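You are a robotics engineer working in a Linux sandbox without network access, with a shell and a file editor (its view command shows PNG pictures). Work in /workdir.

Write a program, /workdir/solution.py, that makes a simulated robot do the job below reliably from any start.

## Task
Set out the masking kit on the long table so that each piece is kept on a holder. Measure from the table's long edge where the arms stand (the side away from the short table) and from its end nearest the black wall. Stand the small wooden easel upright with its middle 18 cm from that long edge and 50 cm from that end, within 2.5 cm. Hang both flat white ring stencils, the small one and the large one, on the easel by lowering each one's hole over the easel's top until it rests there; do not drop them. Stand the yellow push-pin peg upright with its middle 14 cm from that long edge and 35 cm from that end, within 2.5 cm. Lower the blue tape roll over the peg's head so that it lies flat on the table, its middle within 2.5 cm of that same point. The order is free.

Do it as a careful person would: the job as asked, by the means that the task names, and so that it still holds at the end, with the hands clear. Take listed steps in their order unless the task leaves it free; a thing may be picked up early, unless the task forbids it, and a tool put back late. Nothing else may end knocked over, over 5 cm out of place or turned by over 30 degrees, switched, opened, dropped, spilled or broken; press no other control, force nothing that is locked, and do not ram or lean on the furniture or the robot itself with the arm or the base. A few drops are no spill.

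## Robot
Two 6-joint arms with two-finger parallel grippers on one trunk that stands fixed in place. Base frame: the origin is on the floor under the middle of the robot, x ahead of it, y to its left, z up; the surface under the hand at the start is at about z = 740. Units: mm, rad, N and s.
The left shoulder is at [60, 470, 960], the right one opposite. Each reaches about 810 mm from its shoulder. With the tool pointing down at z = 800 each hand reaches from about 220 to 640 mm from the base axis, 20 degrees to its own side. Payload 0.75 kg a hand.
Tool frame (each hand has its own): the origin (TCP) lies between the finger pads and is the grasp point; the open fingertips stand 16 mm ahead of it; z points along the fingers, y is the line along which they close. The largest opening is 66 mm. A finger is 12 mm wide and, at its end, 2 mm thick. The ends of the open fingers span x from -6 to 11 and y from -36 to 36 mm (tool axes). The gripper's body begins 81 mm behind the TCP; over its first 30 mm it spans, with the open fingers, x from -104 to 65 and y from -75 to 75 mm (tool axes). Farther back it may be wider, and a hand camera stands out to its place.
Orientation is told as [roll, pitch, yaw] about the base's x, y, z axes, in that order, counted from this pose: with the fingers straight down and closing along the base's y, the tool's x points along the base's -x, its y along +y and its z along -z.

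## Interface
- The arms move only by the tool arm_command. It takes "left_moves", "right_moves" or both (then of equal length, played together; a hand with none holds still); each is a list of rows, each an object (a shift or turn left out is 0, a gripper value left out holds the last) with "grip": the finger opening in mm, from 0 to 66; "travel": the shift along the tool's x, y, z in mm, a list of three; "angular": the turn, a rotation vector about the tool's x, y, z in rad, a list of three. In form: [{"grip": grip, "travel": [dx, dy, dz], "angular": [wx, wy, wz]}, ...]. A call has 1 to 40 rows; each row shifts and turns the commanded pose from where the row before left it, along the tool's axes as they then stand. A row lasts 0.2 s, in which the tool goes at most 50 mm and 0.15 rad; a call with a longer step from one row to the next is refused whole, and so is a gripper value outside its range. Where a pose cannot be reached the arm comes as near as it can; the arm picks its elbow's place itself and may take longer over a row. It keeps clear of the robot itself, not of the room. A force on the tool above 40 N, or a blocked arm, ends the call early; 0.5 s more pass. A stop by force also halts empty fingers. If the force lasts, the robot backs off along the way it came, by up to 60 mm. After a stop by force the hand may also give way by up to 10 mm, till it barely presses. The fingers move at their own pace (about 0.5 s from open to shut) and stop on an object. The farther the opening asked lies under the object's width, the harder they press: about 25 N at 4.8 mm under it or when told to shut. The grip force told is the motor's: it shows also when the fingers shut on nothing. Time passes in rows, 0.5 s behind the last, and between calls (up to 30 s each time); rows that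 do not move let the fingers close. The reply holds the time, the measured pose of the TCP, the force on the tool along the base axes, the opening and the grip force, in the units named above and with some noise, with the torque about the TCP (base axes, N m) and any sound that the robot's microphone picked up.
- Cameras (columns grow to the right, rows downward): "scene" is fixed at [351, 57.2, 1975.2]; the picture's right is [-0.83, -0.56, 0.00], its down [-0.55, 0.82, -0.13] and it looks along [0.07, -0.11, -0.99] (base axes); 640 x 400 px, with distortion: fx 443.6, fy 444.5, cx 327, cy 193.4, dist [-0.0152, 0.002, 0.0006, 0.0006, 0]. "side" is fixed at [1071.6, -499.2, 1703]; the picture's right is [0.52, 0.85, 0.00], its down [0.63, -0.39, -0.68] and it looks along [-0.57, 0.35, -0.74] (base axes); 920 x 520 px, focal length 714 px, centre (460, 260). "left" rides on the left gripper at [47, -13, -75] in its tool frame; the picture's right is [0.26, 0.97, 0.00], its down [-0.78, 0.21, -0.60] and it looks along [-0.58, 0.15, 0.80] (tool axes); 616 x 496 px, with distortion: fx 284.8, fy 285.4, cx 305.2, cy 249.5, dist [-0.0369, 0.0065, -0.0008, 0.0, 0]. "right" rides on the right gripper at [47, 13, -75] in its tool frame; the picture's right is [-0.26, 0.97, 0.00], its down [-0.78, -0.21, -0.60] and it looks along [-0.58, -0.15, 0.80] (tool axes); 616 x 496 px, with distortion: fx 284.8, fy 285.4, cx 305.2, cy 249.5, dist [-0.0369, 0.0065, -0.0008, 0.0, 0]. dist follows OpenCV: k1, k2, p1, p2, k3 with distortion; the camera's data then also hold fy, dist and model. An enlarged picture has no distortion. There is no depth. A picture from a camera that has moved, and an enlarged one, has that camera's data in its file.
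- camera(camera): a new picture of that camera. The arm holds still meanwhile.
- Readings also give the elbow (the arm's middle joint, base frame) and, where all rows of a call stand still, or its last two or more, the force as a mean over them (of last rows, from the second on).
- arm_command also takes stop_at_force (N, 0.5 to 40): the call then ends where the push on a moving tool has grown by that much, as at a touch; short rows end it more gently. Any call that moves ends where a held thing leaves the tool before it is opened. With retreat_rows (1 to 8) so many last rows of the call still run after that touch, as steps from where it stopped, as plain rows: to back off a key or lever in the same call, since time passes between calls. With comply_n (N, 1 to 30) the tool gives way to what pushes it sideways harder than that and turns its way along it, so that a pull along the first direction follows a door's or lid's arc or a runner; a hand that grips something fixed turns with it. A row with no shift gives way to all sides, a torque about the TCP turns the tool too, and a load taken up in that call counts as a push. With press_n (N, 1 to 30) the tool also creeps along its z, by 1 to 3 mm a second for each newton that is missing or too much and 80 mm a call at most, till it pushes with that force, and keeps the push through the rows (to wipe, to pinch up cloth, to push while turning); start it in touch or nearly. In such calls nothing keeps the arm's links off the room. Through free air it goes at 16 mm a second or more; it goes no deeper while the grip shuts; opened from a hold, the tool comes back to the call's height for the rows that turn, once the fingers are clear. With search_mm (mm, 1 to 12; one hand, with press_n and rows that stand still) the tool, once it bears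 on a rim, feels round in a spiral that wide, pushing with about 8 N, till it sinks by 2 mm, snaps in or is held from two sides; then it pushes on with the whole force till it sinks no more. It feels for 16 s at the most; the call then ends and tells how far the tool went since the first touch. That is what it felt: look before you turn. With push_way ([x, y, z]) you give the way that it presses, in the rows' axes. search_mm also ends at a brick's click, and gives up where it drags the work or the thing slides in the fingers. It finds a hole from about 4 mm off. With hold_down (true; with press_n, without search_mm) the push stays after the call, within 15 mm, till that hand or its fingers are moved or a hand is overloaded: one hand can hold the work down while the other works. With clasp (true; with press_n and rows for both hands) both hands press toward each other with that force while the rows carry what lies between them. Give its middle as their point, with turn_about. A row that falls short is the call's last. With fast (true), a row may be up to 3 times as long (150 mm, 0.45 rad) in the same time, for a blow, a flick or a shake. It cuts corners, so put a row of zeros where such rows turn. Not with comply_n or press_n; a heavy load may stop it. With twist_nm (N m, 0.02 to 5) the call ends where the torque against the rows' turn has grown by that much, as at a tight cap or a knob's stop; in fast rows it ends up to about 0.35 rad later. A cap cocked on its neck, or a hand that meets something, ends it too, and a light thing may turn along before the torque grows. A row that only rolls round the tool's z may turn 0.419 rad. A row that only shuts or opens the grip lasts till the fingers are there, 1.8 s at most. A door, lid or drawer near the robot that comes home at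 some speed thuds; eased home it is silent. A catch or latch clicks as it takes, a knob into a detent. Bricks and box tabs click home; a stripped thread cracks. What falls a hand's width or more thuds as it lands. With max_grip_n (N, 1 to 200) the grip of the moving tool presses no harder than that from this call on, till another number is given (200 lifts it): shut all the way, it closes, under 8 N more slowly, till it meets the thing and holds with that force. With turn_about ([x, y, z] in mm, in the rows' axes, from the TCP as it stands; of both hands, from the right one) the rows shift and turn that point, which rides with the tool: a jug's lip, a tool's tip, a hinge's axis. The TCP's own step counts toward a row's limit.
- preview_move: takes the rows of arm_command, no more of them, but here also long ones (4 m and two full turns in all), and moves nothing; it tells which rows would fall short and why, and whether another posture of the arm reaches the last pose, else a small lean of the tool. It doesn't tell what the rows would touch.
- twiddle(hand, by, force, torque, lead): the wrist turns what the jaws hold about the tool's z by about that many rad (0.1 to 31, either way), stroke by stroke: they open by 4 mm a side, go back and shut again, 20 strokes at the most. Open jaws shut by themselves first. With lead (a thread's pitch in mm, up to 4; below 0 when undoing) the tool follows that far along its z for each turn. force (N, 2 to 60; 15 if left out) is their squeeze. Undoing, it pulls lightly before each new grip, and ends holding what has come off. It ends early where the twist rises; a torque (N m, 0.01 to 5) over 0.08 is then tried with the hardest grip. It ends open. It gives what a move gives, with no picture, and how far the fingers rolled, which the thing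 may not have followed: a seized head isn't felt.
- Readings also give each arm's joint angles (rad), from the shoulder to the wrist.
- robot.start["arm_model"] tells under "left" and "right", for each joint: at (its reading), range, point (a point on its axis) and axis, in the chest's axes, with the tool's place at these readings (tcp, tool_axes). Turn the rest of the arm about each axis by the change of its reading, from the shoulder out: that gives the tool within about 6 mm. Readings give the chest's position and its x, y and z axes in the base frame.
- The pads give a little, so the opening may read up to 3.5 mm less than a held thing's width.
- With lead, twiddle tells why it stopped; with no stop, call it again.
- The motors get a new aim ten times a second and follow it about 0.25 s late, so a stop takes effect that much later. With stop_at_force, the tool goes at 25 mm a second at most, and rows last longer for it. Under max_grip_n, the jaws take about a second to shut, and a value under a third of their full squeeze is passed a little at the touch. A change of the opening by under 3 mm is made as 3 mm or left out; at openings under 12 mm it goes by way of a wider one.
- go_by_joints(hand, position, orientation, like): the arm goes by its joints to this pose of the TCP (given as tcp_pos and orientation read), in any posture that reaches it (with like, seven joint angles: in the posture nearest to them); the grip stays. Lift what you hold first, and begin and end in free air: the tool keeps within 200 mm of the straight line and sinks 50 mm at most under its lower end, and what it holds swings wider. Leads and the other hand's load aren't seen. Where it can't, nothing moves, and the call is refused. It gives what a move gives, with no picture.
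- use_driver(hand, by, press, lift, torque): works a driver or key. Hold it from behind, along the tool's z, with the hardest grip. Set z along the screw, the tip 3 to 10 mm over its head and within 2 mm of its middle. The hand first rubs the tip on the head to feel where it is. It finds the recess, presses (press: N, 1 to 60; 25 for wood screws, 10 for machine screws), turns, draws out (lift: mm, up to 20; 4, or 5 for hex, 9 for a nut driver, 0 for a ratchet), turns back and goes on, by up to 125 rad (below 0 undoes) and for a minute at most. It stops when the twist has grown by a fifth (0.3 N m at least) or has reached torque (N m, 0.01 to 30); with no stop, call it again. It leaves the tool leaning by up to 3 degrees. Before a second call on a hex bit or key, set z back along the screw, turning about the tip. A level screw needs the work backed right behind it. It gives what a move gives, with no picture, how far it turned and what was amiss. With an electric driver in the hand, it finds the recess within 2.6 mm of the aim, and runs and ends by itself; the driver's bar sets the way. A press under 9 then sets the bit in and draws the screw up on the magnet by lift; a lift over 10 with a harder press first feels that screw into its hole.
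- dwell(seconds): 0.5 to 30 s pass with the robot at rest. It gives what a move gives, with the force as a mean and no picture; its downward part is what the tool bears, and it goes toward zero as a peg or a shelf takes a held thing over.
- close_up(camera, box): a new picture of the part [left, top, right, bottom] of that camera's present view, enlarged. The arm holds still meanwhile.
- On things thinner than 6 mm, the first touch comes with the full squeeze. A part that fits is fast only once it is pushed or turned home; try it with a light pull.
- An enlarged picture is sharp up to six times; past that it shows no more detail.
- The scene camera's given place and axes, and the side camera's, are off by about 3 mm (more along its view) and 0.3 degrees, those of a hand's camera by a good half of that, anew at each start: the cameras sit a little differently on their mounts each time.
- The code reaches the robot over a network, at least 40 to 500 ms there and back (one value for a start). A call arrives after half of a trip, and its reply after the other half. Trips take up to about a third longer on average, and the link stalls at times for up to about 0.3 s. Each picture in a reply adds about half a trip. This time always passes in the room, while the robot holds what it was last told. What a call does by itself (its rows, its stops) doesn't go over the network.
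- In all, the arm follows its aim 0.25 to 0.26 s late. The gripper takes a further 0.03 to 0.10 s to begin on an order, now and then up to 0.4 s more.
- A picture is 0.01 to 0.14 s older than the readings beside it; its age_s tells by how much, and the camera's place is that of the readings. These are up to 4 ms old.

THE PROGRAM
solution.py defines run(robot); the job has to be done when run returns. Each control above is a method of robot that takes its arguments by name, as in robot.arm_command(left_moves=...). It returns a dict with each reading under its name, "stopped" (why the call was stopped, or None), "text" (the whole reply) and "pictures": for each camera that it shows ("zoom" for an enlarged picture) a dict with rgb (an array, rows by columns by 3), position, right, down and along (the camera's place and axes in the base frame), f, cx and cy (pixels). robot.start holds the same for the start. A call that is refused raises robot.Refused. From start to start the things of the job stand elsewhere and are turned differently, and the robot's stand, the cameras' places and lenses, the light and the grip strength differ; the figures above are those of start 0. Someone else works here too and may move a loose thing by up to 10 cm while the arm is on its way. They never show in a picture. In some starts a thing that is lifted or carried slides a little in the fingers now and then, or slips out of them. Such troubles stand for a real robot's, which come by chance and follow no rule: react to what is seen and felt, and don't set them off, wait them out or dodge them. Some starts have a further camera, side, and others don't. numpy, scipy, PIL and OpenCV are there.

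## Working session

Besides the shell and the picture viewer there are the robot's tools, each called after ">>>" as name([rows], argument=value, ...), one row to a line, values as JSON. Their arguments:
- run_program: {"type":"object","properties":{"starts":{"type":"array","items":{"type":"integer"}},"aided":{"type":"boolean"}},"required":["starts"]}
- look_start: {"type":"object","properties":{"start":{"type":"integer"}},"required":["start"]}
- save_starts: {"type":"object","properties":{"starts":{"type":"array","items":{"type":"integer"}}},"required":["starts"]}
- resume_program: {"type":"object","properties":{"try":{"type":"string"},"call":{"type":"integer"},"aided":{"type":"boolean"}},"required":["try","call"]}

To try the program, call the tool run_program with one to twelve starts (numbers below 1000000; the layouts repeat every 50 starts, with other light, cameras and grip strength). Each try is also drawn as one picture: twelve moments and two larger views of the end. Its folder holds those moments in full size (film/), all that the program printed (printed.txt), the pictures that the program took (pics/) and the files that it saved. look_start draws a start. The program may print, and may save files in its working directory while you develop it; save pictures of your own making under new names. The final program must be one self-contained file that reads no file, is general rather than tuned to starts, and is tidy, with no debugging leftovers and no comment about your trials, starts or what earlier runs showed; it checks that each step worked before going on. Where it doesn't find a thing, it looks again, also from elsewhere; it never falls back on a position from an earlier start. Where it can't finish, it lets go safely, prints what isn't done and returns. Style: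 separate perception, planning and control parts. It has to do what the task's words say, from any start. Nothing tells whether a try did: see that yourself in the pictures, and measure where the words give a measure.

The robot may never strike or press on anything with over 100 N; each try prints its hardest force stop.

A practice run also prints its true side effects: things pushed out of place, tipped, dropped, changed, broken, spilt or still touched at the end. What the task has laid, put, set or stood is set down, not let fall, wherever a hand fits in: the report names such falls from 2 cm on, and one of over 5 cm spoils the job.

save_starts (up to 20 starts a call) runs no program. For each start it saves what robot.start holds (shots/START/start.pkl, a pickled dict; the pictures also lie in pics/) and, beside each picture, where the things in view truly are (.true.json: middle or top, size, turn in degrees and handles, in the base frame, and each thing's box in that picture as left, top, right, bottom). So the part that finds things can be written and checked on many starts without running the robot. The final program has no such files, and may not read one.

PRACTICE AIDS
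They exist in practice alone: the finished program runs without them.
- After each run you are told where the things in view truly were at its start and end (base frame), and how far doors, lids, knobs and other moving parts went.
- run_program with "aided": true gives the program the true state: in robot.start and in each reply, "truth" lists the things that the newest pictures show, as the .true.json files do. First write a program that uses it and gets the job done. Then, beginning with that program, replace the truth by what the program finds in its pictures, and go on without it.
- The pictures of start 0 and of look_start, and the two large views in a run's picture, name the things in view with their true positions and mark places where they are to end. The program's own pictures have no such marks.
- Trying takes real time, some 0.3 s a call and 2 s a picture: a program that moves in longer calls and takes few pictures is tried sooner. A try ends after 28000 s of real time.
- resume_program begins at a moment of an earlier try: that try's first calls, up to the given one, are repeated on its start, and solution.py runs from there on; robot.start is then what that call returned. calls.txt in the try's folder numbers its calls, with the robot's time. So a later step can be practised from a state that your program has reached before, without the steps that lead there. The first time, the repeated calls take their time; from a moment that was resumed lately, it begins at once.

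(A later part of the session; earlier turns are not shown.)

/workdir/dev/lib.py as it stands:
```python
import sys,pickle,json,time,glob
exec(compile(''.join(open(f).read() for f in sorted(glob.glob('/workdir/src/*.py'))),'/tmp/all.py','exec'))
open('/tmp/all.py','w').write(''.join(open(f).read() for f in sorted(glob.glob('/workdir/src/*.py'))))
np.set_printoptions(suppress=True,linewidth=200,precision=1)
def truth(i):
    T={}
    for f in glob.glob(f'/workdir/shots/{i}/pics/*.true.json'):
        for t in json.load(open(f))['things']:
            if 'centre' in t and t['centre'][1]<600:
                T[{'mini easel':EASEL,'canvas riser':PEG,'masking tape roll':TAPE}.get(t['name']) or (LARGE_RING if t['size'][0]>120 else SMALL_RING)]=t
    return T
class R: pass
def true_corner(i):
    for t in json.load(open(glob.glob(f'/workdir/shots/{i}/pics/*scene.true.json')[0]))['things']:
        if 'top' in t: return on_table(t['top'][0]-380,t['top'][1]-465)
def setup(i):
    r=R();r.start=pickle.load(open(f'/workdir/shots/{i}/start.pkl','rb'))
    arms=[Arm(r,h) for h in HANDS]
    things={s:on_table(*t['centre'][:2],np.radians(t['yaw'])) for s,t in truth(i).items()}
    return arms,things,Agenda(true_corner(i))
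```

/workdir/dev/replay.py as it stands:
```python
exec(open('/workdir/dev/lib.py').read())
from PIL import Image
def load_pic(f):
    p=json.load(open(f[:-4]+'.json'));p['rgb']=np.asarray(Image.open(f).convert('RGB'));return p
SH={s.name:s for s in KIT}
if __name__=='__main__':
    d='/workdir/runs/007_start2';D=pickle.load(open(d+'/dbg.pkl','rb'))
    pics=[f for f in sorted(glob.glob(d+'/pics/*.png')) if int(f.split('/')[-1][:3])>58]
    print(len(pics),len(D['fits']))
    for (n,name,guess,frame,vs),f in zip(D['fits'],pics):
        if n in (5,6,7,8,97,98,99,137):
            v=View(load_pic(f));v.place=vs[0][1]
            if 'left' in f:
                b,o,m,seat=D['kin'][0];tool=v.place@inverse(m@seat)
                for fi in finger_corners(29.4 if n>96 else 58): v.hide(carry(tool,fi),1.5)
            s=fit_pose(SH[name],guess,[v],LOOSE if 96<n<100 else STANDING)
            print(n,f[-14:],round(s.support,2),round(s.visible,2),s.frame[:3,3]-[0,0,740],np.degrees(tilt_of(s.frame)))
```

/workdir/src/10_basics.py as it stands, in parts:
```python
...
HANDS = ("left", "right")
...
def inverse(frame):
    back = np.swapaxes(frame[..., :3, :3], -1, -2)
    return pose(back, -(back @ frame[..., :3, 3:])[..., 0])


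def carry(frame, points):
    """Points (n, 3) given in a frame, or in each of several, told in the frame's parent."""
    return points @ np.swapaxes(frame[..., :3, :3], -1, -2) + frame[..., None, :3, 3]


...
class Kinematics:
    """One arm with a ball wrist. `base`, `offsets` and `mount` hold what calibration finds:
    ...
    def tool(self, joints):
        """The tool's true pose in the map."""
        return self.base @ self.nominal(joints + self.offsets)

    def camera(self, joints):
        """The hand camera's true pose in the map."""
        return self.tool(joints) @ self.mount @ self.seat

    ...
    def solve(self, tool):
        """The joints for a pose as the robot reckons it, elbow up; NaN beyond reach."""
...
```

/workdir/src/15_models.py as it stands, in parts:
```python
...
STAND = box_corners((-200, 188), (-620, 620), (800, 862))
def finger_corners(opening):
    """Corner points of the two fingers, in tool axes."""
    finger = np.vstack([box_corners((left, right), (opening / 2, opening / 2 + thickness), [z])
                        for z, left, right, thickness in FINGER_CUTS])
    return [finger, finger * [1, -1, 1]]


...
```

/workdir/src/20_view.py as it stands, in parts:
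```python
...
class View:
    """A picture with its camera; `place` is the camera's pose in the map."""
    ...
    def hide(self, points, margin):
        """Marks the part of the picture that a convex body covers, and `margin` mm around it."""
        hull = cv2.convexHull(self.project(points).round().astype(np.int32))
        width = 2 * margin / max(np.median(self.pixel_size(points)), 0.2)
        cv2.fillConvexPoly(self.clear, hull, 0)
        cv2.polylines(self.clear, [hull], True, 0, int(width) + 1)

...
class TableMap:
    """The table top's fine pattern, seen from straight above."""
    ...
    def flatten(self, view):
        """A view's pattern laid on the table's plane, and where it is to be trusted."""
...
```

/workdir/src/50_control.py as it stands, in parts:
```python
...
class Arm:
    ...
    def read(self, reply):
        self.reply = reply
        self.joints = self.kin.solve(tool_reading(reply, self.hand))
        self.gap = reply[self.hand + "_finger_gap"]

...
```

```bash
cd /workdir; grep -v "picture\|^      \|SURVEY\|truth" runs/008_start7/log.txt | sed -n '9,70p' | cut -c1-170
```

```text
[  43.2] PLAN easel ('right', 7.6, 2.2, 'lean 50', '[583.2 -31.7   0.1] yaw 56 tilt 0.5')
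[  56.2]   right reach at [510.  -18.4 134.6] err [-0.6 -0.2 -7.7] 0.5deg gap 66.0 gf 0.0 F [-8.0, -12.9, 3.2] 
[  56.2]   fit#6 easel sup 0.78 vis 0.60 [577.1 -30.   -1.9] yaw 53 tilt 0.2 d [-0.1 -1.3 -1.9] rot [0.2 0.1 3.2]
[  59.6]   right follow at [538.1 -18.4 101.3] err [ -1.6  -1.3 -12.4] 1.1deg gap 23.7 gf 0.2 F [-16.9, -26.2, 3.7] 
[  61.2]   right settle at [540.6 -18.5 113.3] err [ 0.9 -1.5 -0.4] 0.1deg gap 23.7 gf 0.0 F [5.8, 8.1, -8.4] 
[  61.2]   fit#7 easel sup 0.80 vis 0.46 [579.3 -29.1  -1.7] yaw 53 tilt 0.2 d [ 2.2 -2.1 -1.7] rot [0.1 0.2 0.4]
[  63.6]   right follow at [559.9 -18.9  99.1] err [-1.  -0.4  1.4] 0.3deg gap 23.7 gf 0.0 F [-19.6, -25.0, 4.7] 
[  63.6]   right settle at [559.9 -18.9  99.1] err [-1.  -0.4  1.4] 0.3deg gap 23.7 gf 0.0 F [-19.6, -25.0, 4.7] 
[  63.6]   fit#8 easel sup 0.86 vis 0.41 [580.9 -29.3  -2.2] yaw 53 tilt 0.3 d [ 4.6 -3.2 -2.2] rot [0.2 0.2 0.3]
[  65.0]   right set_grip at [561.6 -17.5  99.3] err [0.7 1.  1.6] 0.4deg gap 5.7 gf 28.6 F [3.3, 6.4, 3.1] 
[  66.5]   right follow at [561.4 -17.9 123.7] err [-0.2 -0.4 -0.7] 0.4deg gap 5.7 gf 28.4 F [7.2, 10.1, -9.6] 
[  66.5]   fit#9 easel sup 1.00 vis 0.31 [584.8 -29.4  21.5] yaw 53 tilt 0.6 d [ 5.5 -1.1 -5.4] rot [0.2 0.7 0.4]
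[  66.5] SETBACK there is no way to carry the easel
[  68.0]   right set_grip at [561.8 -17.9 125.6] err [ 0.2 -0.4  1.3] 0.3deg gap 14.6 gf 0.0 F [1.0, 1.1, -6.4] 
[  75.0]   fit#10 small ring sup 1.00 vis 1.00 [356.8 110.3  -0.3] yaw 0 tilt 0.2 d [ 0.  -0.  -0.3] rot [-0.1 -0.1  0. ]
[  75.0]   fit#11 large ring sup 1.00 vis 1.00 [362.7 258.9  -0.4] yaw 0 tilt 0.2 d [-0.  -0.  -0.4] rot [-0.2 -0.2  0. ]
[  75.0]   fit#12 tape roll sup 0.95 vis 1.00 [ 396.3 -269.5   -0.1] yaw 0 tilt 0.2 d [ 0.   0.  -0.1] rot [-0.1  0.1 -0. ]
[  75.0]   fit#13 peg sup 1.00 vis 1.00 [ 538.1 -143.9   -0.1] yaw 0 tilt 0.2 d [-0.   0.  -0.1] rot [-0.   0.2  0. ]
[  75.0]   fit#14 easel sup 0.94 vis 0.74 [584.5 -31.4   0.1] yaw 55 tilt 0.5 d [-1.7  0.3  0.1] rot [ 0.2  0.5 -0.9]
[  75.0] PLAN easel ('right', 7.6, 2.2, 'lean 50', '[584.5 -31.4   0.1] yaw 55 tilt 0.5')
[  81.5]   right reach at [510.2 -16.4 131.6] err [ -1.9   0.3 -10.7] 0.5deg gap 65.5 gf 0.1 F [-8.3, -13.7, 2.7] 
[  81.5]   fit#15 easel sup 0.73 vis 0.60 [578.4 -29.3  -1.5] yaw 52 tilt 0.2 d [-0.1 -0.9 -1.5] rot [ 0.2  0.1 -2.9]
[  85.0]   right follow at [538.8 -17.4 100.4] err [ -2.5  -1.7 -13.3] 1.2deg gap 23.9 gf 0.0 F [-17.8, -25.8, 4.0] 
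[  88.5]   right settle at [542.5 -16.3 113.1] err [ 1.3 -0.6 -0.6] 0.4deg gap 23.9 gf 0.0 F [-13.8, -22.4, 3.2] 
[  88.5]   fit#16 easel sup 0.82 vis 0.47 [581.2 -28.5  -1.9] yaw 52 tilt 0.3 d [ 2.7 -2.2 -1.9] rot [0.2 0.2 0.6]
[  91.1]   right follow at [563.9 -17.2  98.6] err [0.9 0.5 0.9] 0.3deg gap 23.9 gf 0.1 F [-19.1, -25.4, 5.1] 
[  91.1]   right settle at [563.9 -17.2  98.6] err [0.9 0.5 0.9] 0.3deg gap 23.9 gf 0.1 F [-19.1, -25.4, 5.1] 
[  91.1]   fit#17 easel sup 0.87 vis 0.40 [582.4 -28.5  -2.1] yaw 53 tilt 0.3 d [ 4.2 -3.  -2.1] rot [0.2 0.2 0.3]
[  92.4]   right set_grip at [564.4 -16.   98.6] err [1.4 1.7 0.9] 0.5deg gap 5.7 gf 28.7 F [-19.7, -27.0, 4.9] 
[  93.9]   right follow at [565.7 -16.8 119.3] err [ 1.3 -0.8 -4.3] 0.5deg gap 5.7 gf 29.2 F [-2.8, -3.0, -8.9] 
[  93.9]   fit#18 easel sup 0.95 vis 0.32 [586.9 -29.3  17. ] yaw 52 tilt 0.9 d [ 4.  -1.6 -4.9] rot [-0.3  0.9 -0.3]
[  97.2] STOPPED stopped in row 11 (right hand): the force on the tool passed its limit at 40 N (the readings are from after the stop); the commanded pose is now the meas
[  97.2] TEXT ['stops so far: 1, the hardest at 40 N', 'stopped in row 11 (right hand): the force on the tool passed its limit at 40 N (the readings are from after the st
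[  97.2] SETBACK the right arm stopped: stopped in row 11 (right hand): the force on the tool passed its limit at 40 N (the readings are from after the stop); the command
[  98.2] TEXT ['stops so far: 1, the hardest at 40 N']
[  98.2]   right set_grip at [563.  -15.9 164.1] err [0.5 1.  3.3] 0.2deg gap 14.6 gf 0.0 F [-0.6, 0.1, 2.8] 
[ 100.8] TEXT ['stops so far: 1, the hardest at 40 N']
[ 102.1] TEXT ['stops so far: 1, the hardest at 40 N']
[ 105.1] TEXT ['stops so far: 1, the hardest at 40 N']
[ 105.1]   fit#19 small ring sup 1.00 vis 1.00 [356.8 110.3  -0.3] yaw 0 tilt 0.2 d [-0.  -0.  -0.3] rot [-0.1 -0.1  0. ]
[ 105.1]   fit#20 large ring sup 1.00 vis 1.00 [362.7 258.9  -0.4] yaw 0 tilt 0.2 d [ 0.   0.  -0.4] rot [-0.2 -0.2  0. ]
[ 105.1]   fit#21 tape roll sup 0.95 vis 1.00 [ 396.3 -269.5   -0.1] yaw 0 tilt 0.2 d [ 0.   0.  -0.1] rot [-0.1  0.1  0. ]
[ 105.1]   fit#22 peg sup 1.00 vis 1.00 [ 538.1 -143.9   -0.1] yaw 0 tilt 0.2 d [ 0.  -0.  -0.1] rot [-0.   0.2  0. ]
[ 105.1]   fit#23 easel sup 0.94 vis 0.74 [584.7 -28.9   0.1] yaw 55 tilt 0.5 d [ 0.1 -0.5  0.1] rot [0.1 0.5 0.1]
[ 105.1] PLAN easel ('right', 7.6, 2.2, 'lean 50', '[584.7 -28.9   0.1] yaw 55 tilt 0.5')
[ 110.0] TEXT ['stops so far: 1, the hardest at 40 N']
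[ 111.4] TEXT ['stops so far: 1, the hardest at 40 N']
[ 111.4]   right reach at [511.9 -13.5 134.7] err [-0.3  0.9 -7.6] 0.4deg gap 65.8 gf 0.0 F [-1.5, -3.4, 5.0] 
[ 111.4]   fit#24 easel sup 0.80 vis 0.59 [579.3 -26.6  -1.6] yaw 52 tilt 0.2 d [ 0.6 -0.7 -1.6] rot [ 0.2  0.1 -2.6]
[ 115.0] TEXT ['stops so far: 1, the hardest at 40 N']
[ 115.0]   right follow at [540.3 -14.6 101.9] err [ -1.7  -1.4 -11.8] 1.2deg gap 23.9 gf 0.2 F [-18.3, -28.4, 3.6] 
[ 115.9] TEXT ['stops so far: 1, the hardest at 40 N']
[ 116.7] TEXT ['stops so far: 1, the hardest at 40 N']
[ 116.7]   right settle at [541.7 -13.4 113.7] err [-0.3 -0.2 -0. ] 0.2deg gap 23.9 gf 0.0 F [21.1, 31.4, -6.4] 
[ 116.7]   fit#25 easel sup 0.83 vis 0.46 [580.9 -26.   -1.7] yaw 53 tilt 0.2 d [ 1.6 -2.4 -1.7] rot [0.1 0.2 0.4]
[ 119.2] TEXT ['stops so far: 1, the hardest at 40 N']
[ 119.2]   right follow at [562.7 -14.7  99.5] err [0.1 0.5 1.7] 0.3deg gap 23.9 gf 0.0 F [-20.6, -27.4, 5.2] 
[ 119.2]   right settle at [562.7 -14.7  99.5] err [0.1 0.5 1.7] 0.3deg gap 23.9 gf 0.0 F [-20.6, -27.4, 5.2] 
[ 119.2]   fit#26 easel sup 0.87 vis 0.40 [582.6 -26.1  -2.1] yaw 53 tilt 0.3 d [ 1.7 -3.2 -2.1] rot [0.2 0.2 0.1]
[ 120.7] TEXT ['stops so far: 1, the hardest at 40 N']
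[ 120.7]   right set_grip at [563.9 -13.   99.9] err [1.3 2.2 2.1] 0.8deg gap 5.7 gf 29.1 F [4.8, 9.8, 3.2] 
[ 122.1] TEXT ['stops so far: 1, the hardest at 40 N']
```

```bash
cd /workdir; cat > dev/tour.py <<'EOF'
exec(open('/workdir/dev/replay.py').read().split("if __name__")[0])
import os
class A: pass
def load_tour(d,ntour=12):
    i=int(d.split('start')[1]);cache=f'/tmp/tour_{os.path.basename(d)}.pkl'
    start={'pictures':{h:load_pic(f'{d}/pics/000_{h}.png') for h in HANDS}}
    s0=pickle.load(open(f'/workdir/shots/{i%50}/start.pkl','rb'))
    D=pickle.load(open(d+'/dbg.pkl','rb'));arms={}
    for h,k in zip(HANDS,D['kin']):
        a=A();a.hand=h;a.kin=Kinematics(s0,h);a.kin.base,a.kin.offsets,a.kin.mount,a.kin.seat=k;arms[h]=a
    pics=[f for f in sorted(glob.glob(d+'/pics/*.png')) if not os.path.basename(f).startswith('000')]
    Q=[View(load_pic(f)) for f in pics[:4]]
    for q in Q: q.hide(STAND,3)
    V=[]
    for f in pics[4:4+ntour]:
        h='left' if 'left' in f else 'right';a=arms[h];v=View(load_pic(f));v.hand=h
        v.joints=a.kin.solve(v.place@inverse(a.kin.seat));v.place=a.kin.camera(v.joints)
        for fi in finger_corners(66): v.hide(carry(a.kin.tool(v.joints),fi),1.5)
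        V.append(v)
    return i,arms,Q,V,pics[4+ntour:],D
if __name__=='__main__':
    i,arms,Q,V,rest,D=load_tour(glob.glob(f'/workdir/runs/{sys.argv[1]}')[0])
    tm=TableMap(Q);ims=[tm.pattern]+[tm.flatten(v)[0] for v in V]
    t=[cv2.resize(np.clip(128+im*500,0,255).astype(np.uint8),None,fx=0.44,fy=0.44,interpolation=cv2.INTER_AREA) for im in ims]
    while len(t)%4: t.append(t[0]*0)
    cv2.imwrite('/workdir/viz/a.png',np.vstack([np.hstack(t[i:i+4]) for i in range(0,len(t),4)]))
EOF
python dev/tour.py 008_start8; python - <<'EOF'
import cv2,numpy as np,glob
t=[]
for s in (0,1,3,4,5,6,7,8):
    f=sorted(glob.glob(f'/workdir/runs/008_start{s}/pics/*right.png'))
    t.append(np.vstack([cv2.resize(cv2.imread(f[k])[:300],(400,195),interpolation=cv2.INTER_AREA) for k in (1,4)]))
cv2.imwrite('/workdir/viz/b.png',np.vstack([np.hstack(t[:4]),np.hstack(t[4:])]))
EOF
```

```text
(no output)
```

View /workdir/viz/a.png

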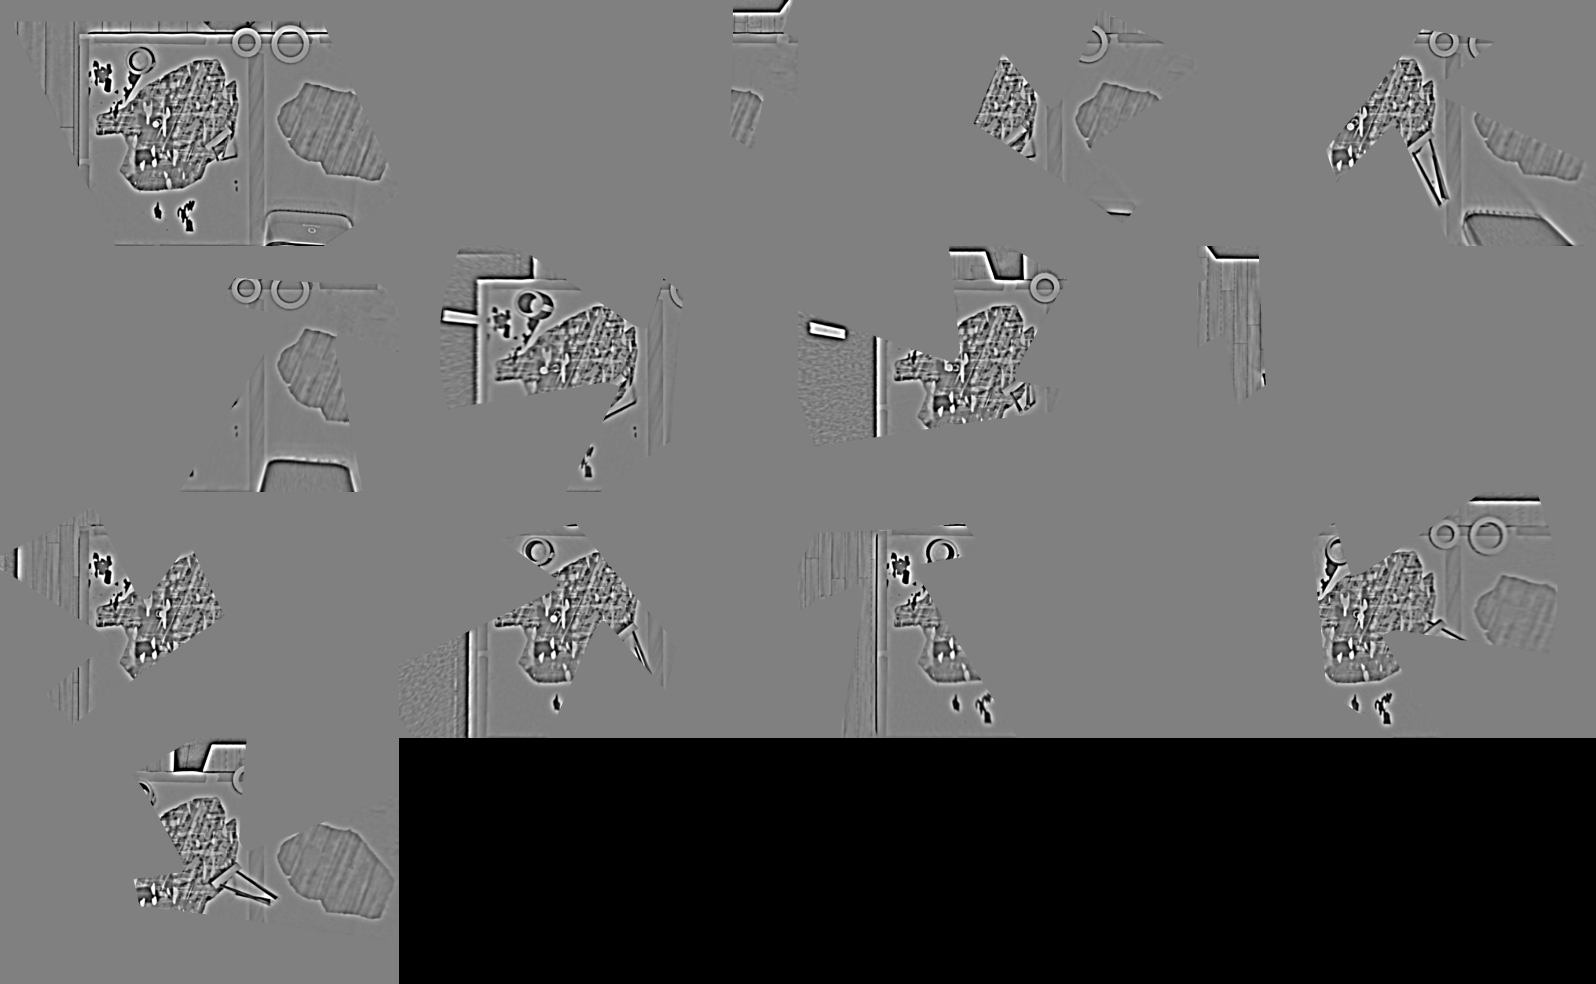

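View /workdir/viz/b.png

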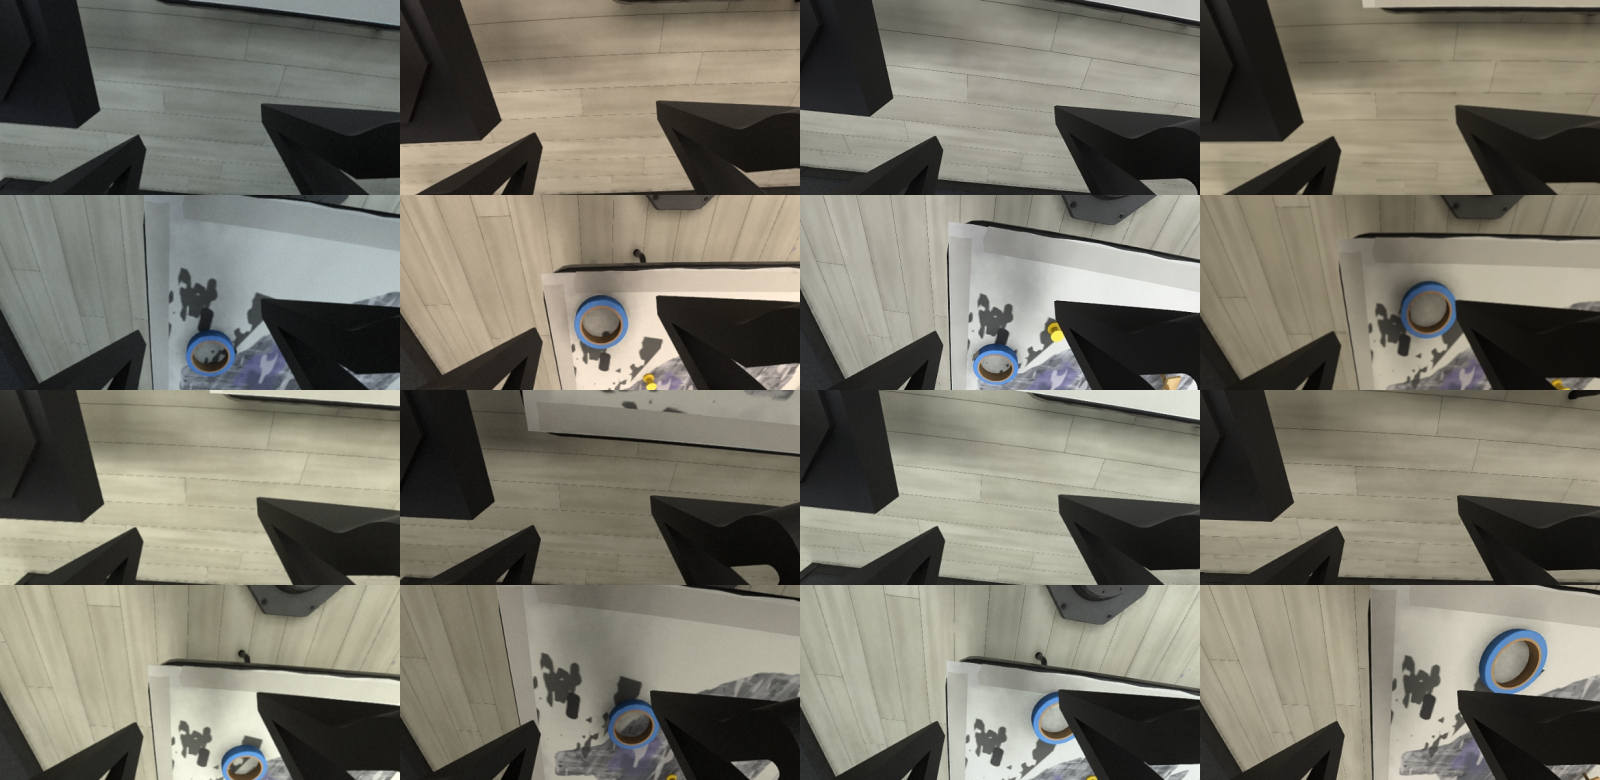

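```bash
cd /workdir; ls; ls src dev runs; wc -l src/*.py; cat dev/build.sh; cat src/10_basics.py src/15_models.py
```

```text
__pycache__
dev
pics
runs
shots
solution.py
src
start0
tri.py
viz
dev:
an2.py
an3.py
an4.py
an5.py
build.sh
cal_004_start0.pkl
cal_004_start1.pkl
cal_004_start2.pkl
exp1.py
exp2.py
exp3.py
fit0.py
hooks.py
lib.py
lib0.py
reg0.py
replay.py
sheet.py
t_cal.py
t_crop.py
t_plan.py
t_scene.py
t_seat.py
tour.py

runs:
003_start0
004_start0
004_start1
004_start2
005_start2
006_start1
006_start7
007_start2
008_start0
008_start1
008_start3
008_start4
008_start5
008_start6
008_start7
008_start8

src:
10_basics.py
15_models.py
20_view.py
30_things.py
35_cameras.py
40_planning.py
50_control.py
60_job.py
  209 src/10_basics.py
  159 src/15_models.py
  215 src/20_view.py
  123 src/30_things.py
   46 src/35_cameras.py
  306 src/40_planning.py
  157 src/50_control.py
  168 src/60_job.py
 1383 total
#!/bin/bash
cd /workdir
if [ "$1" = final ]; then cat src/*.py > solution.py; else cat src/*.py dev/hooks.py $1 > solution.py; fi
python -m py_compile solution.py && wc -l solution.py
"""Sets out the masking kit: easel and peg on their marks, rings on the easel, tape round the peg.

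All places are told in the frame of a flat map of the table that the scene camera gives at the
beginning. Each arm learns where its hand truly is in that frame by matching the pictures of its
own camera with the map. Units: mm, rad, N, s.
"""
import copy
import dataclasses
import functools
import itertools

import cv2
import numpy as np
from scipy.optimize import least_squares
from scipy.spatial import ConvexHull, KDTree
from scipy.spatial.transform import Rotation

TABLE_Z = 740.0
UP = np.array([0.0, 0.0, 1.0])
HANDS = ("left", "right")


class Setback(Exception):
    """A step did not work out; the job looks afresh and tries again."""


# ======================================================================================
# Geometry
# ======================================================================================

def pose(rotation=np.eye(3), place=(0, 0, 0)):
    """4x4 poses from rotations and places; leading axes are broadcast."""
    rotation, place = np.asarray(rotation, float), np.asarray(place, float)
    out = np.zeros(np.broadcast_shapes(rotation.shape[:-2], place.shape[:-1]) + (4, 4))
    out[..., :3, :3], out[..., :3, 3], out[..., 3, 3] = rotation, place, 1
    return out


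def shift(x=0.0, y=0.0, z=0.0):
    return pose(place=(x, y, z))


def about(axis, angle):
    """Rotation matrices about the x (0), y (1) or z (2) axis."""
    angle = np.asarray(angle, float)
    i, j = (axis + 1) % 3, (axis + 2) % 3
    out = np.zeros(angle.shape + (3, 3))
    out[..., axis, axis] = 1
    out[..., i, i] = out[..., j, j] = np.cos(angle)
    out[..., j, i], out[..., i, j] = np.sin(angle), -np.sin(angle)
    return out


def inverse(frame):
    back = np.swapaxes(frame[..., :3, :3], -1, -2)
    return pose(back, -(back @ frame[..., :3, 3:])[..., 0])


def carry(frame, points):
    """Points (n, 3) given in a frame, or in each of several, told in the frame's parent."""
    return points @ np.swapaxes(frame[..., :3, :3], -1, -2) + frame[..., None, :3, 3]


def twist(six):
    """The pose for a rotation vector followed by a place."""
    return pose(cv2.Rodrigues(np.array(six[:3], float))[0], six[3:])


def turn_between(a, b):
    """The rotation vector, in a's axes, that turns pose a into pose b."""
    return Rotation.from_matrix(a[:3, :3].T @ b[:3, :3]).as_rotvec()


def distance(a, b):
    return float(np.linalg.norm(a[:3, 3] - b[:3, 3]))


def apart(a, b):
    """The distance of two poses as seen from above."""
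    return float(np.linalg.norm(a[:2, 3] - b[:2, 3]))


def tilt_of(frame):
    return float(np.arccos(np.clip(frame[2, 2], -1, 1)))


def heading(frame):
    return float(np.arctan2(frame[1, 0] - frame[0, 1], frame[0, 0] + frame[1, 1]))


def on_table(x, y, yaw=0.0):
    return pose(about(2, yaw), np.stack(np.broadcast_arrays(x, y, TABLE_Z), -1))


def raised(frame, height):
    return pose(place=np.multiply.outer(height, UP)) @ frame


def levelled(frame):
    return on_table(*frame[:2, 3], heading(frame))


def unit(vectors):
    return vectors / np.maximum(np.linalg.norm(vectors, axis=-1, keepdims=True), 1e-9)


def circle(count):
    angle = np.arange(count) * 2 * np.pi / count
    return np.stack([np.cos(angle), np.sin(angle), 0 * angle], -1)


def box_corners(xs, ys, zs):
    return np.array(list(itertools.product(xs, ys, zs)), float)


def line_of_poses(a, b, step=10.0):
    """Poses from a (left out) to b on a straight line, about `step` mm apart."""
    turn = turn_between(a, b)
    count = int(max(distance(a, b), 200 * np.linalg.norm(turn)) / step) + 1
    part = np.arange(1, count + 1)[:, None] / count
    return pose(a[:3, :3] @ Rotation.from_rotvec(part * turn).as_matrix(),
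                a[:3, 3] + part * (b[:3, 3] - a[:3, 3]))


def path_through(poses, step=10.0):
    legs = [line_of_poses(a, b, step) for a, b in zip(poses, poses[1:])]
    return np.concatenate([poses[0][None]] + legs)


def tool_reading(reply, hand):
    turn = Rotation.from_euler("xyz", reply[hand + "_orientation"]).as_matrix()
    return pose(turn @ about(1, np.pi), reply[hand + "_tcp_pos"])


class Kinematics:
    """One arm with a ball wrist. `base`, `offsets` and `mount` hold what calibration finds:
    the robot's pose in the map, the joints' zero errors and the hand camera's mounting error."""

    JOINTS = [0, 1, 3, 4, 5, 6]

    def __init__(self, start, hand):
        model = start["arm_model"][hand]
        at, self.limits, points, axes = (np.array(model[key], float)[self.JOINTS]
                                         for key in ("at", "range", "point", "axis"))
        frame, straight = shift(*start["chest position"]), []
        for angle, point, axis in zip(at, points, unit(axes)):
            straight.append(carry(frame, point[None])[0])
            frame = frame @ shift(*point) @ twist([*(-angle * axis), 0, 0, 0]) @ shift(*-point)
        side = np.sign(axes[0, 2])
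        self.signs = np.array([side, 1, 1, side, 1, side])
        self.shoulder = straight[1]
        upper = straight[2] - straight[1]
        self.upper, self.crook = np.hypot(upper[0], upper[2]), np.arctan2(upper[0], upper[2])
        self.fore = np.linalg.norm(straight[4] - straight[2])
        self.hand = np.linalg.norm(np.array(model["tcp"]) - points[4])
        self.base, self.offsets, self.mount = np.eye(4), np.zeros(6), np.eye(4)
        self.seat = inverse(tool_reading(start, hand)) @ View(start["pictures"][hand]).place

    def nominal(self, joints):
        """The tool's pose as the robot itself reckons it."""
        a = np.moveaxis(joints * self.signs, -1, 0)
        first, second = a[1] + self.crook, a[1] + a[2]
        out = self.upper * np.sin(first) + self.fore * np.sin(second)
        up = self.upper * np.cos(first) + self.fore * np.cos(second)
        wrist = self.shoulder + np.stack([out * np.cos(a[0]), out * np.sin(a[0]), up], -1)
        turn = about(2, a[0]) @ about(1, second) @ about(2, a[3]) @ about(1, a[4]) @ about(2, a[5])
        return pose(turn, wrist + self.hand * turn[..., 2])

    def tool(self, joints):
        """The tool's true pose in the map."""
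        return self.base @ self.nominal(joints + self.offsets)

    def camera(self, joints):
        """The hand camera's true pose in the map."""
        return self.tool(joints) @ self.mount @ self.seat

    def joints(self, tool):
        """The joint readings at which the tool truly has a pose."""
        return self.solve(inverse(self.base) @ tool) - self.offsets

    def solve(self, tool):
        """The joints for a pose as the robot reckons it, elbow up; NaN beyond reach."""
        wrist = tool[..., :3, 3] - self.hand * tool[..., :3, 2] - self.shoulder
        waist = np.arctan2(wrist[..., 1], wrist[..., 0])
        out = np.hypot(wrist[..., 0], wrist[..., 1])
        cosine = ((out ** 2 + wrist[..., 2] ** 2 - self.upper ** 2 - self.fore ** 2)
                  / (2 * self.upper * self.fore))
        bend = np.arccos(np.where(np.abs(cosine) < 1, cosine, np.nan))
        first = np.arctan2(out, wrist[..., 2]) - np.arctan2(
            self.fore * np.sin(bend), self.upper + self.fore * np.cos(bend))
        rest = about(1, -first - bend) @ about(2, -waist) @ tool[..., :3, :3]
        angles = np.stack([waist, first - self.crook, bend + self.crook,
                           np.arctan2(rest[..., 1, 2], rest[..., 0, 2]),
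                           np.arccos(np.clip(rest[..., 2, 2], -1, 1)),
                           np.arctan2(rest[..., 2, 1], -rest[..., 2, 0])], -1)
        return angles * self.signs

    def slack(self, joints):
        """How far (rad) a posture is from joint limits, a stretched elbow and a straight wrist."""
        room = np.minimum(joints - self.limits[:, 0], self.limits[:, 1] - joints).min(-1)
        room = np.minimum.reduce([room, joints[..., 2] - self.crook - 0.25, joints[..., 4] - 0.15,
                                  1.9 - np.abs(joints[..., 3])])
        return np.nan_to_num(room, nan=-1.0)

    def pointing(self, place, lean=0.0, roll=0.0):
        """A tool pose at a place, its fingers leaning away from the shoulder."""
        bearing = np.arctan2(place[1] - self.shoulder[1], place[0] - self.shoulder[0])
        return pose(about(2, bearing) @ about(1, np.pi - lean) @ about(2, roll), place)


# ======================================================================================
# Models of the kit and of the gripper
# ======================================================================================

class Shape:
    """A thing's build in its own frame (origin under its middle, z up): outline samples for
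    the cameras, and convex pieces filled with balls (x, y, z, radius)."""

    def __init__(self, name, colour, contrast, is_round):
        self.name, self.colour, self.contrast, self.is_round = name, colour, contrast, is_round
        self.far, self.near, self.tangent, self.outward = np.zeros((4, 0, 3))
        self.girth, self.balls, self.pieces = np.zeros(0), np.zeros((0, 4)), []

    def add_samples(self, far, near, tangent, outward, girth):
        far, near, tangent, outward = np.broadcast_arrays(far, near, tangent, outward)
        self.far, self.near = np.vstack([self.far, far]), np.vstack([self.near, near])
        self.tangent = np.vstack([self.tangent, tangent])
        self.outward = np.vstack([self.outward, outward])
        self.girth = np.r_[self.girth, np.full(len(far), girth)]

    def add_rod(self, a, b, radius, count):
        points = np.linspace(a, b, count + 2)[1:-1]
        for side in (1, -1):
            self.add_samples(points, points, side * unit(np.subtract(b, a)), np.zeros(3), radius)
        along = unit(np.subtract(b, a))
        out = unit(np.cross(along, circle(8)))
        self.add_samples(b + radius * out, b + radius * out, np.cross(along, out), out, 0)
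        self.add_piece(np.linspace(a, b - along * 2, 48), radius)

    def add_rim(self, far, near, count, hole=False):
        """A round edge: (radius, height) of the circle that makes the outline on the side
        away from the camera, and of the one that does on the side towards it."""
        out = circle(count)
        self.add_samples(out * far[0] + UP * far[1], out * near[0] + UP * near[1],
                         np.cross(UP, out), -out if hole else out, 0)

    def add_board(self, low, high):
        corners = np.array([[low[0], low[1], 0], [high[0], low[1], 0],
                            [high[0], high[1], 0], [low[0], high[1], 0]], float)
        for a, b in zip(corners, np.roll(corners, -1, 0)):
            points = np.linspace(a, b, int(np.linalg.norm(b - a) / 8) + 2)[1:-1]
            self.add_samples(points + UP * high[2], points + UP * low[2], unit(b - a),
                             np.cross(unit(b - a), UP), 0)
        spans = (np.linspace(a + 2.5, b - 2.5, n) for a, b, n in zip(low, high, (17, 5, 1)))
        self.add_piece(box_corners(*spans), 2.5)

    def add_band(self, radii, heights, radius):
        """A flat ring's body, sector by sector."""
        spokes = circle(24)
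        for pair in zip(spokes, np.roll(spokes, 1, 0)):
            self.add_piece([spoke * r + UP * z for spoke in pair for r in radii for z in heights],
                           radius)

    def add_piece(self, centres, radius):
        self.pieces.append((np.array(centres, float), radius))
        balls = np.c_[centres, np.full(len(centres), radius)]
        self.balls = np.unique(np.vstack([self.balls, balls]), axis=0)

    @property
    def radius(self):
        return (np.hypot(*self.balls.T[:2]) + self.balls[:, 3]).max()

    @property
    def height(self):
        return (self.balls[:, 2] + self.balls[:, 3]).max()

    def balls_at(self, frame):
        return np.c_[carry(frame, self.balls[:, :3]), self.balls[:, 3]]

    def outline(self, frames, eye, some=slice(None)):
        """Outline points and their outward ways as seen from `eye`, in the thing's frame."""
        sight = carry(inverse(frames), eye[None]) - self.far[some]
        girth, outward = self.girth[some, None], self.outward[some]
        facing = (sight * outward).sum(-1, keepdims=True) * sight[..., 2:] > 0
        outward = np.where(girth > 0, unit(np.cross(self.tangent[some], sight)), outward)
        return np.where(facing, self.near[some], self.far[some]) + girth * outward, outward

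    def covers(self, frame, eye, points):
        """Whether points of the thing's frame are in line with its own body, seen from `eye`."""
        eye = carry(inverse(frame), eye[None])
        spans = np.linalg.norm(np.cross(unit(points - eye)[:, None], self.balls[:, :3] - eye), axis=-1)
        return (spans < self.balls[:, 3] + 0.8).any(1)


LEGS = np.array([[[41, -37, 1], [8, 0, 141]], [[-41, -37, 1], [-8, 0, 141]],
                 [[0, 48, 1], [0, 2, 137]]], float)
LEG_RADIUS = 3.8
LEDGE = np.array([[-50, -50, 35], [50, -26, 40]], float)
RING_WALL, RING_THICKNESS = 20.0, 4.0
TAPE_BORE, TAPE_RADIUS, TAPE_HEIGHT = 32.0, 45.0, 24.0


def make_easel():
    easel = Shape("easel", "warm", 0.2, False)
    for foot, top in LEGS:
        easel.add_rod(foot, top, LEG_RADIUS, 14)
    easel.add_board(*LEDGE)
    return easel


def make_ring(name, bore):
    ring = Shape(name, "bright", 0.035, True)
    ring.bore = bore
    for radius, hole in ((bore + RING_WALL, False), (bore, True)):
        ring.add_rim((radius, RING_THICKNESS), (radius, RING_THICKNESS), 48, hole)
    ring.add_band((bore + 2, bore + RING_WALL - 2), [2], 2)
    return ring


def make_peg():
    peg = Shape("peg", "yellow", 0.2, True)
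    peg.add_rim((11, 30), (12, 0), 40)
    peg.add_piece(np.vstack([circle(8) * 8 + UP * height for height in (4, 26)]), 4)
    return peg


def make_tape():
    tape = Shape("tape roll", "blue", 0.2, True)
    tape.add_rim((TAPE_RADIUS, TAPE_HEIGHT), (TAPE_RADIUS, 0), 48)
    tape.add_rim((TAPE_BORE + 3, TAPE_HEIGHT), (TAPE_BORE + 3, TAPE_HEIGHT), 48, hole=True)
    tape.add_band([38.5], (6.5, 17.5), 6.5)
    return tape


EASEL, PEG, TAPE = make_easel(), make_peg(), make_tape()
LARGE_RING, SMALL_RING = make_ring("large ring", 45.0), make_ring("small ring", 30.0)
RINGS = (LARGE_RING, SMALL_RING)
KIT = (EASEL, PEG, TAPE) + RINGS

# Where things are to stand: (from the long edge, from the end).
EASEL_MARK, PEG_MARK = (180.0, 500.0), (140.0, 350.0)

FULL_OPENING = 66.0
FINGERTIP, FINGERTIP_WIDTH = np.array([3.3, 0, 16.0]), 9.5
# Cuts across a finger: (z, least x, most x, thickness).
FINGER_CUTS = ((16, -2, 8.5, 2.5), (0, -6, 14, 9), (-20, -13, 20, 19), (-40, -22, 27, 28),
               (-54, -26, 29, 30), (-76, -19, 21, 30))
# The slab that the arms are mounted on, in the robot's frame.
STAND = box_corners((-200, 188), (-620, 620), (800, 862))


def finger_corners(opening):
    """Corner points of the two fingers, in tool axes."""
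    finger = np.vstack([box_corners((left, right), (opening / 2, opening / 2 + thickness), [z])
                        for z, left, right, thickness in FINGER_CUTS])
    return [finger, finger * [1, -1, 1]]


@functools.cache
def gripper_corners(opening):
    """Convex parts of the gripper: fingers, rail, bracket, hand camera and wrist."""
    rail = np.vstack([box_corners((-19, 22), (-77, 77), (-102, -74)),
                      box_corners((-36, 33), (-40, 40), (-104, -96))])
    bracket = np.vstack([box_corners([x], (-22, 22), [z]) for x, z in (
        (-100, -94), (-111, -112), (-111, -123), (-73, -139), (-25, -135), (-25, -85))])
    return finger_corners(opening) + [rail, bracket, box_corners((20, 66), (-35, 35), (-94, -70)),
                                      box_corners((-32, 32), (-32, 32), (-235, -100))]
```

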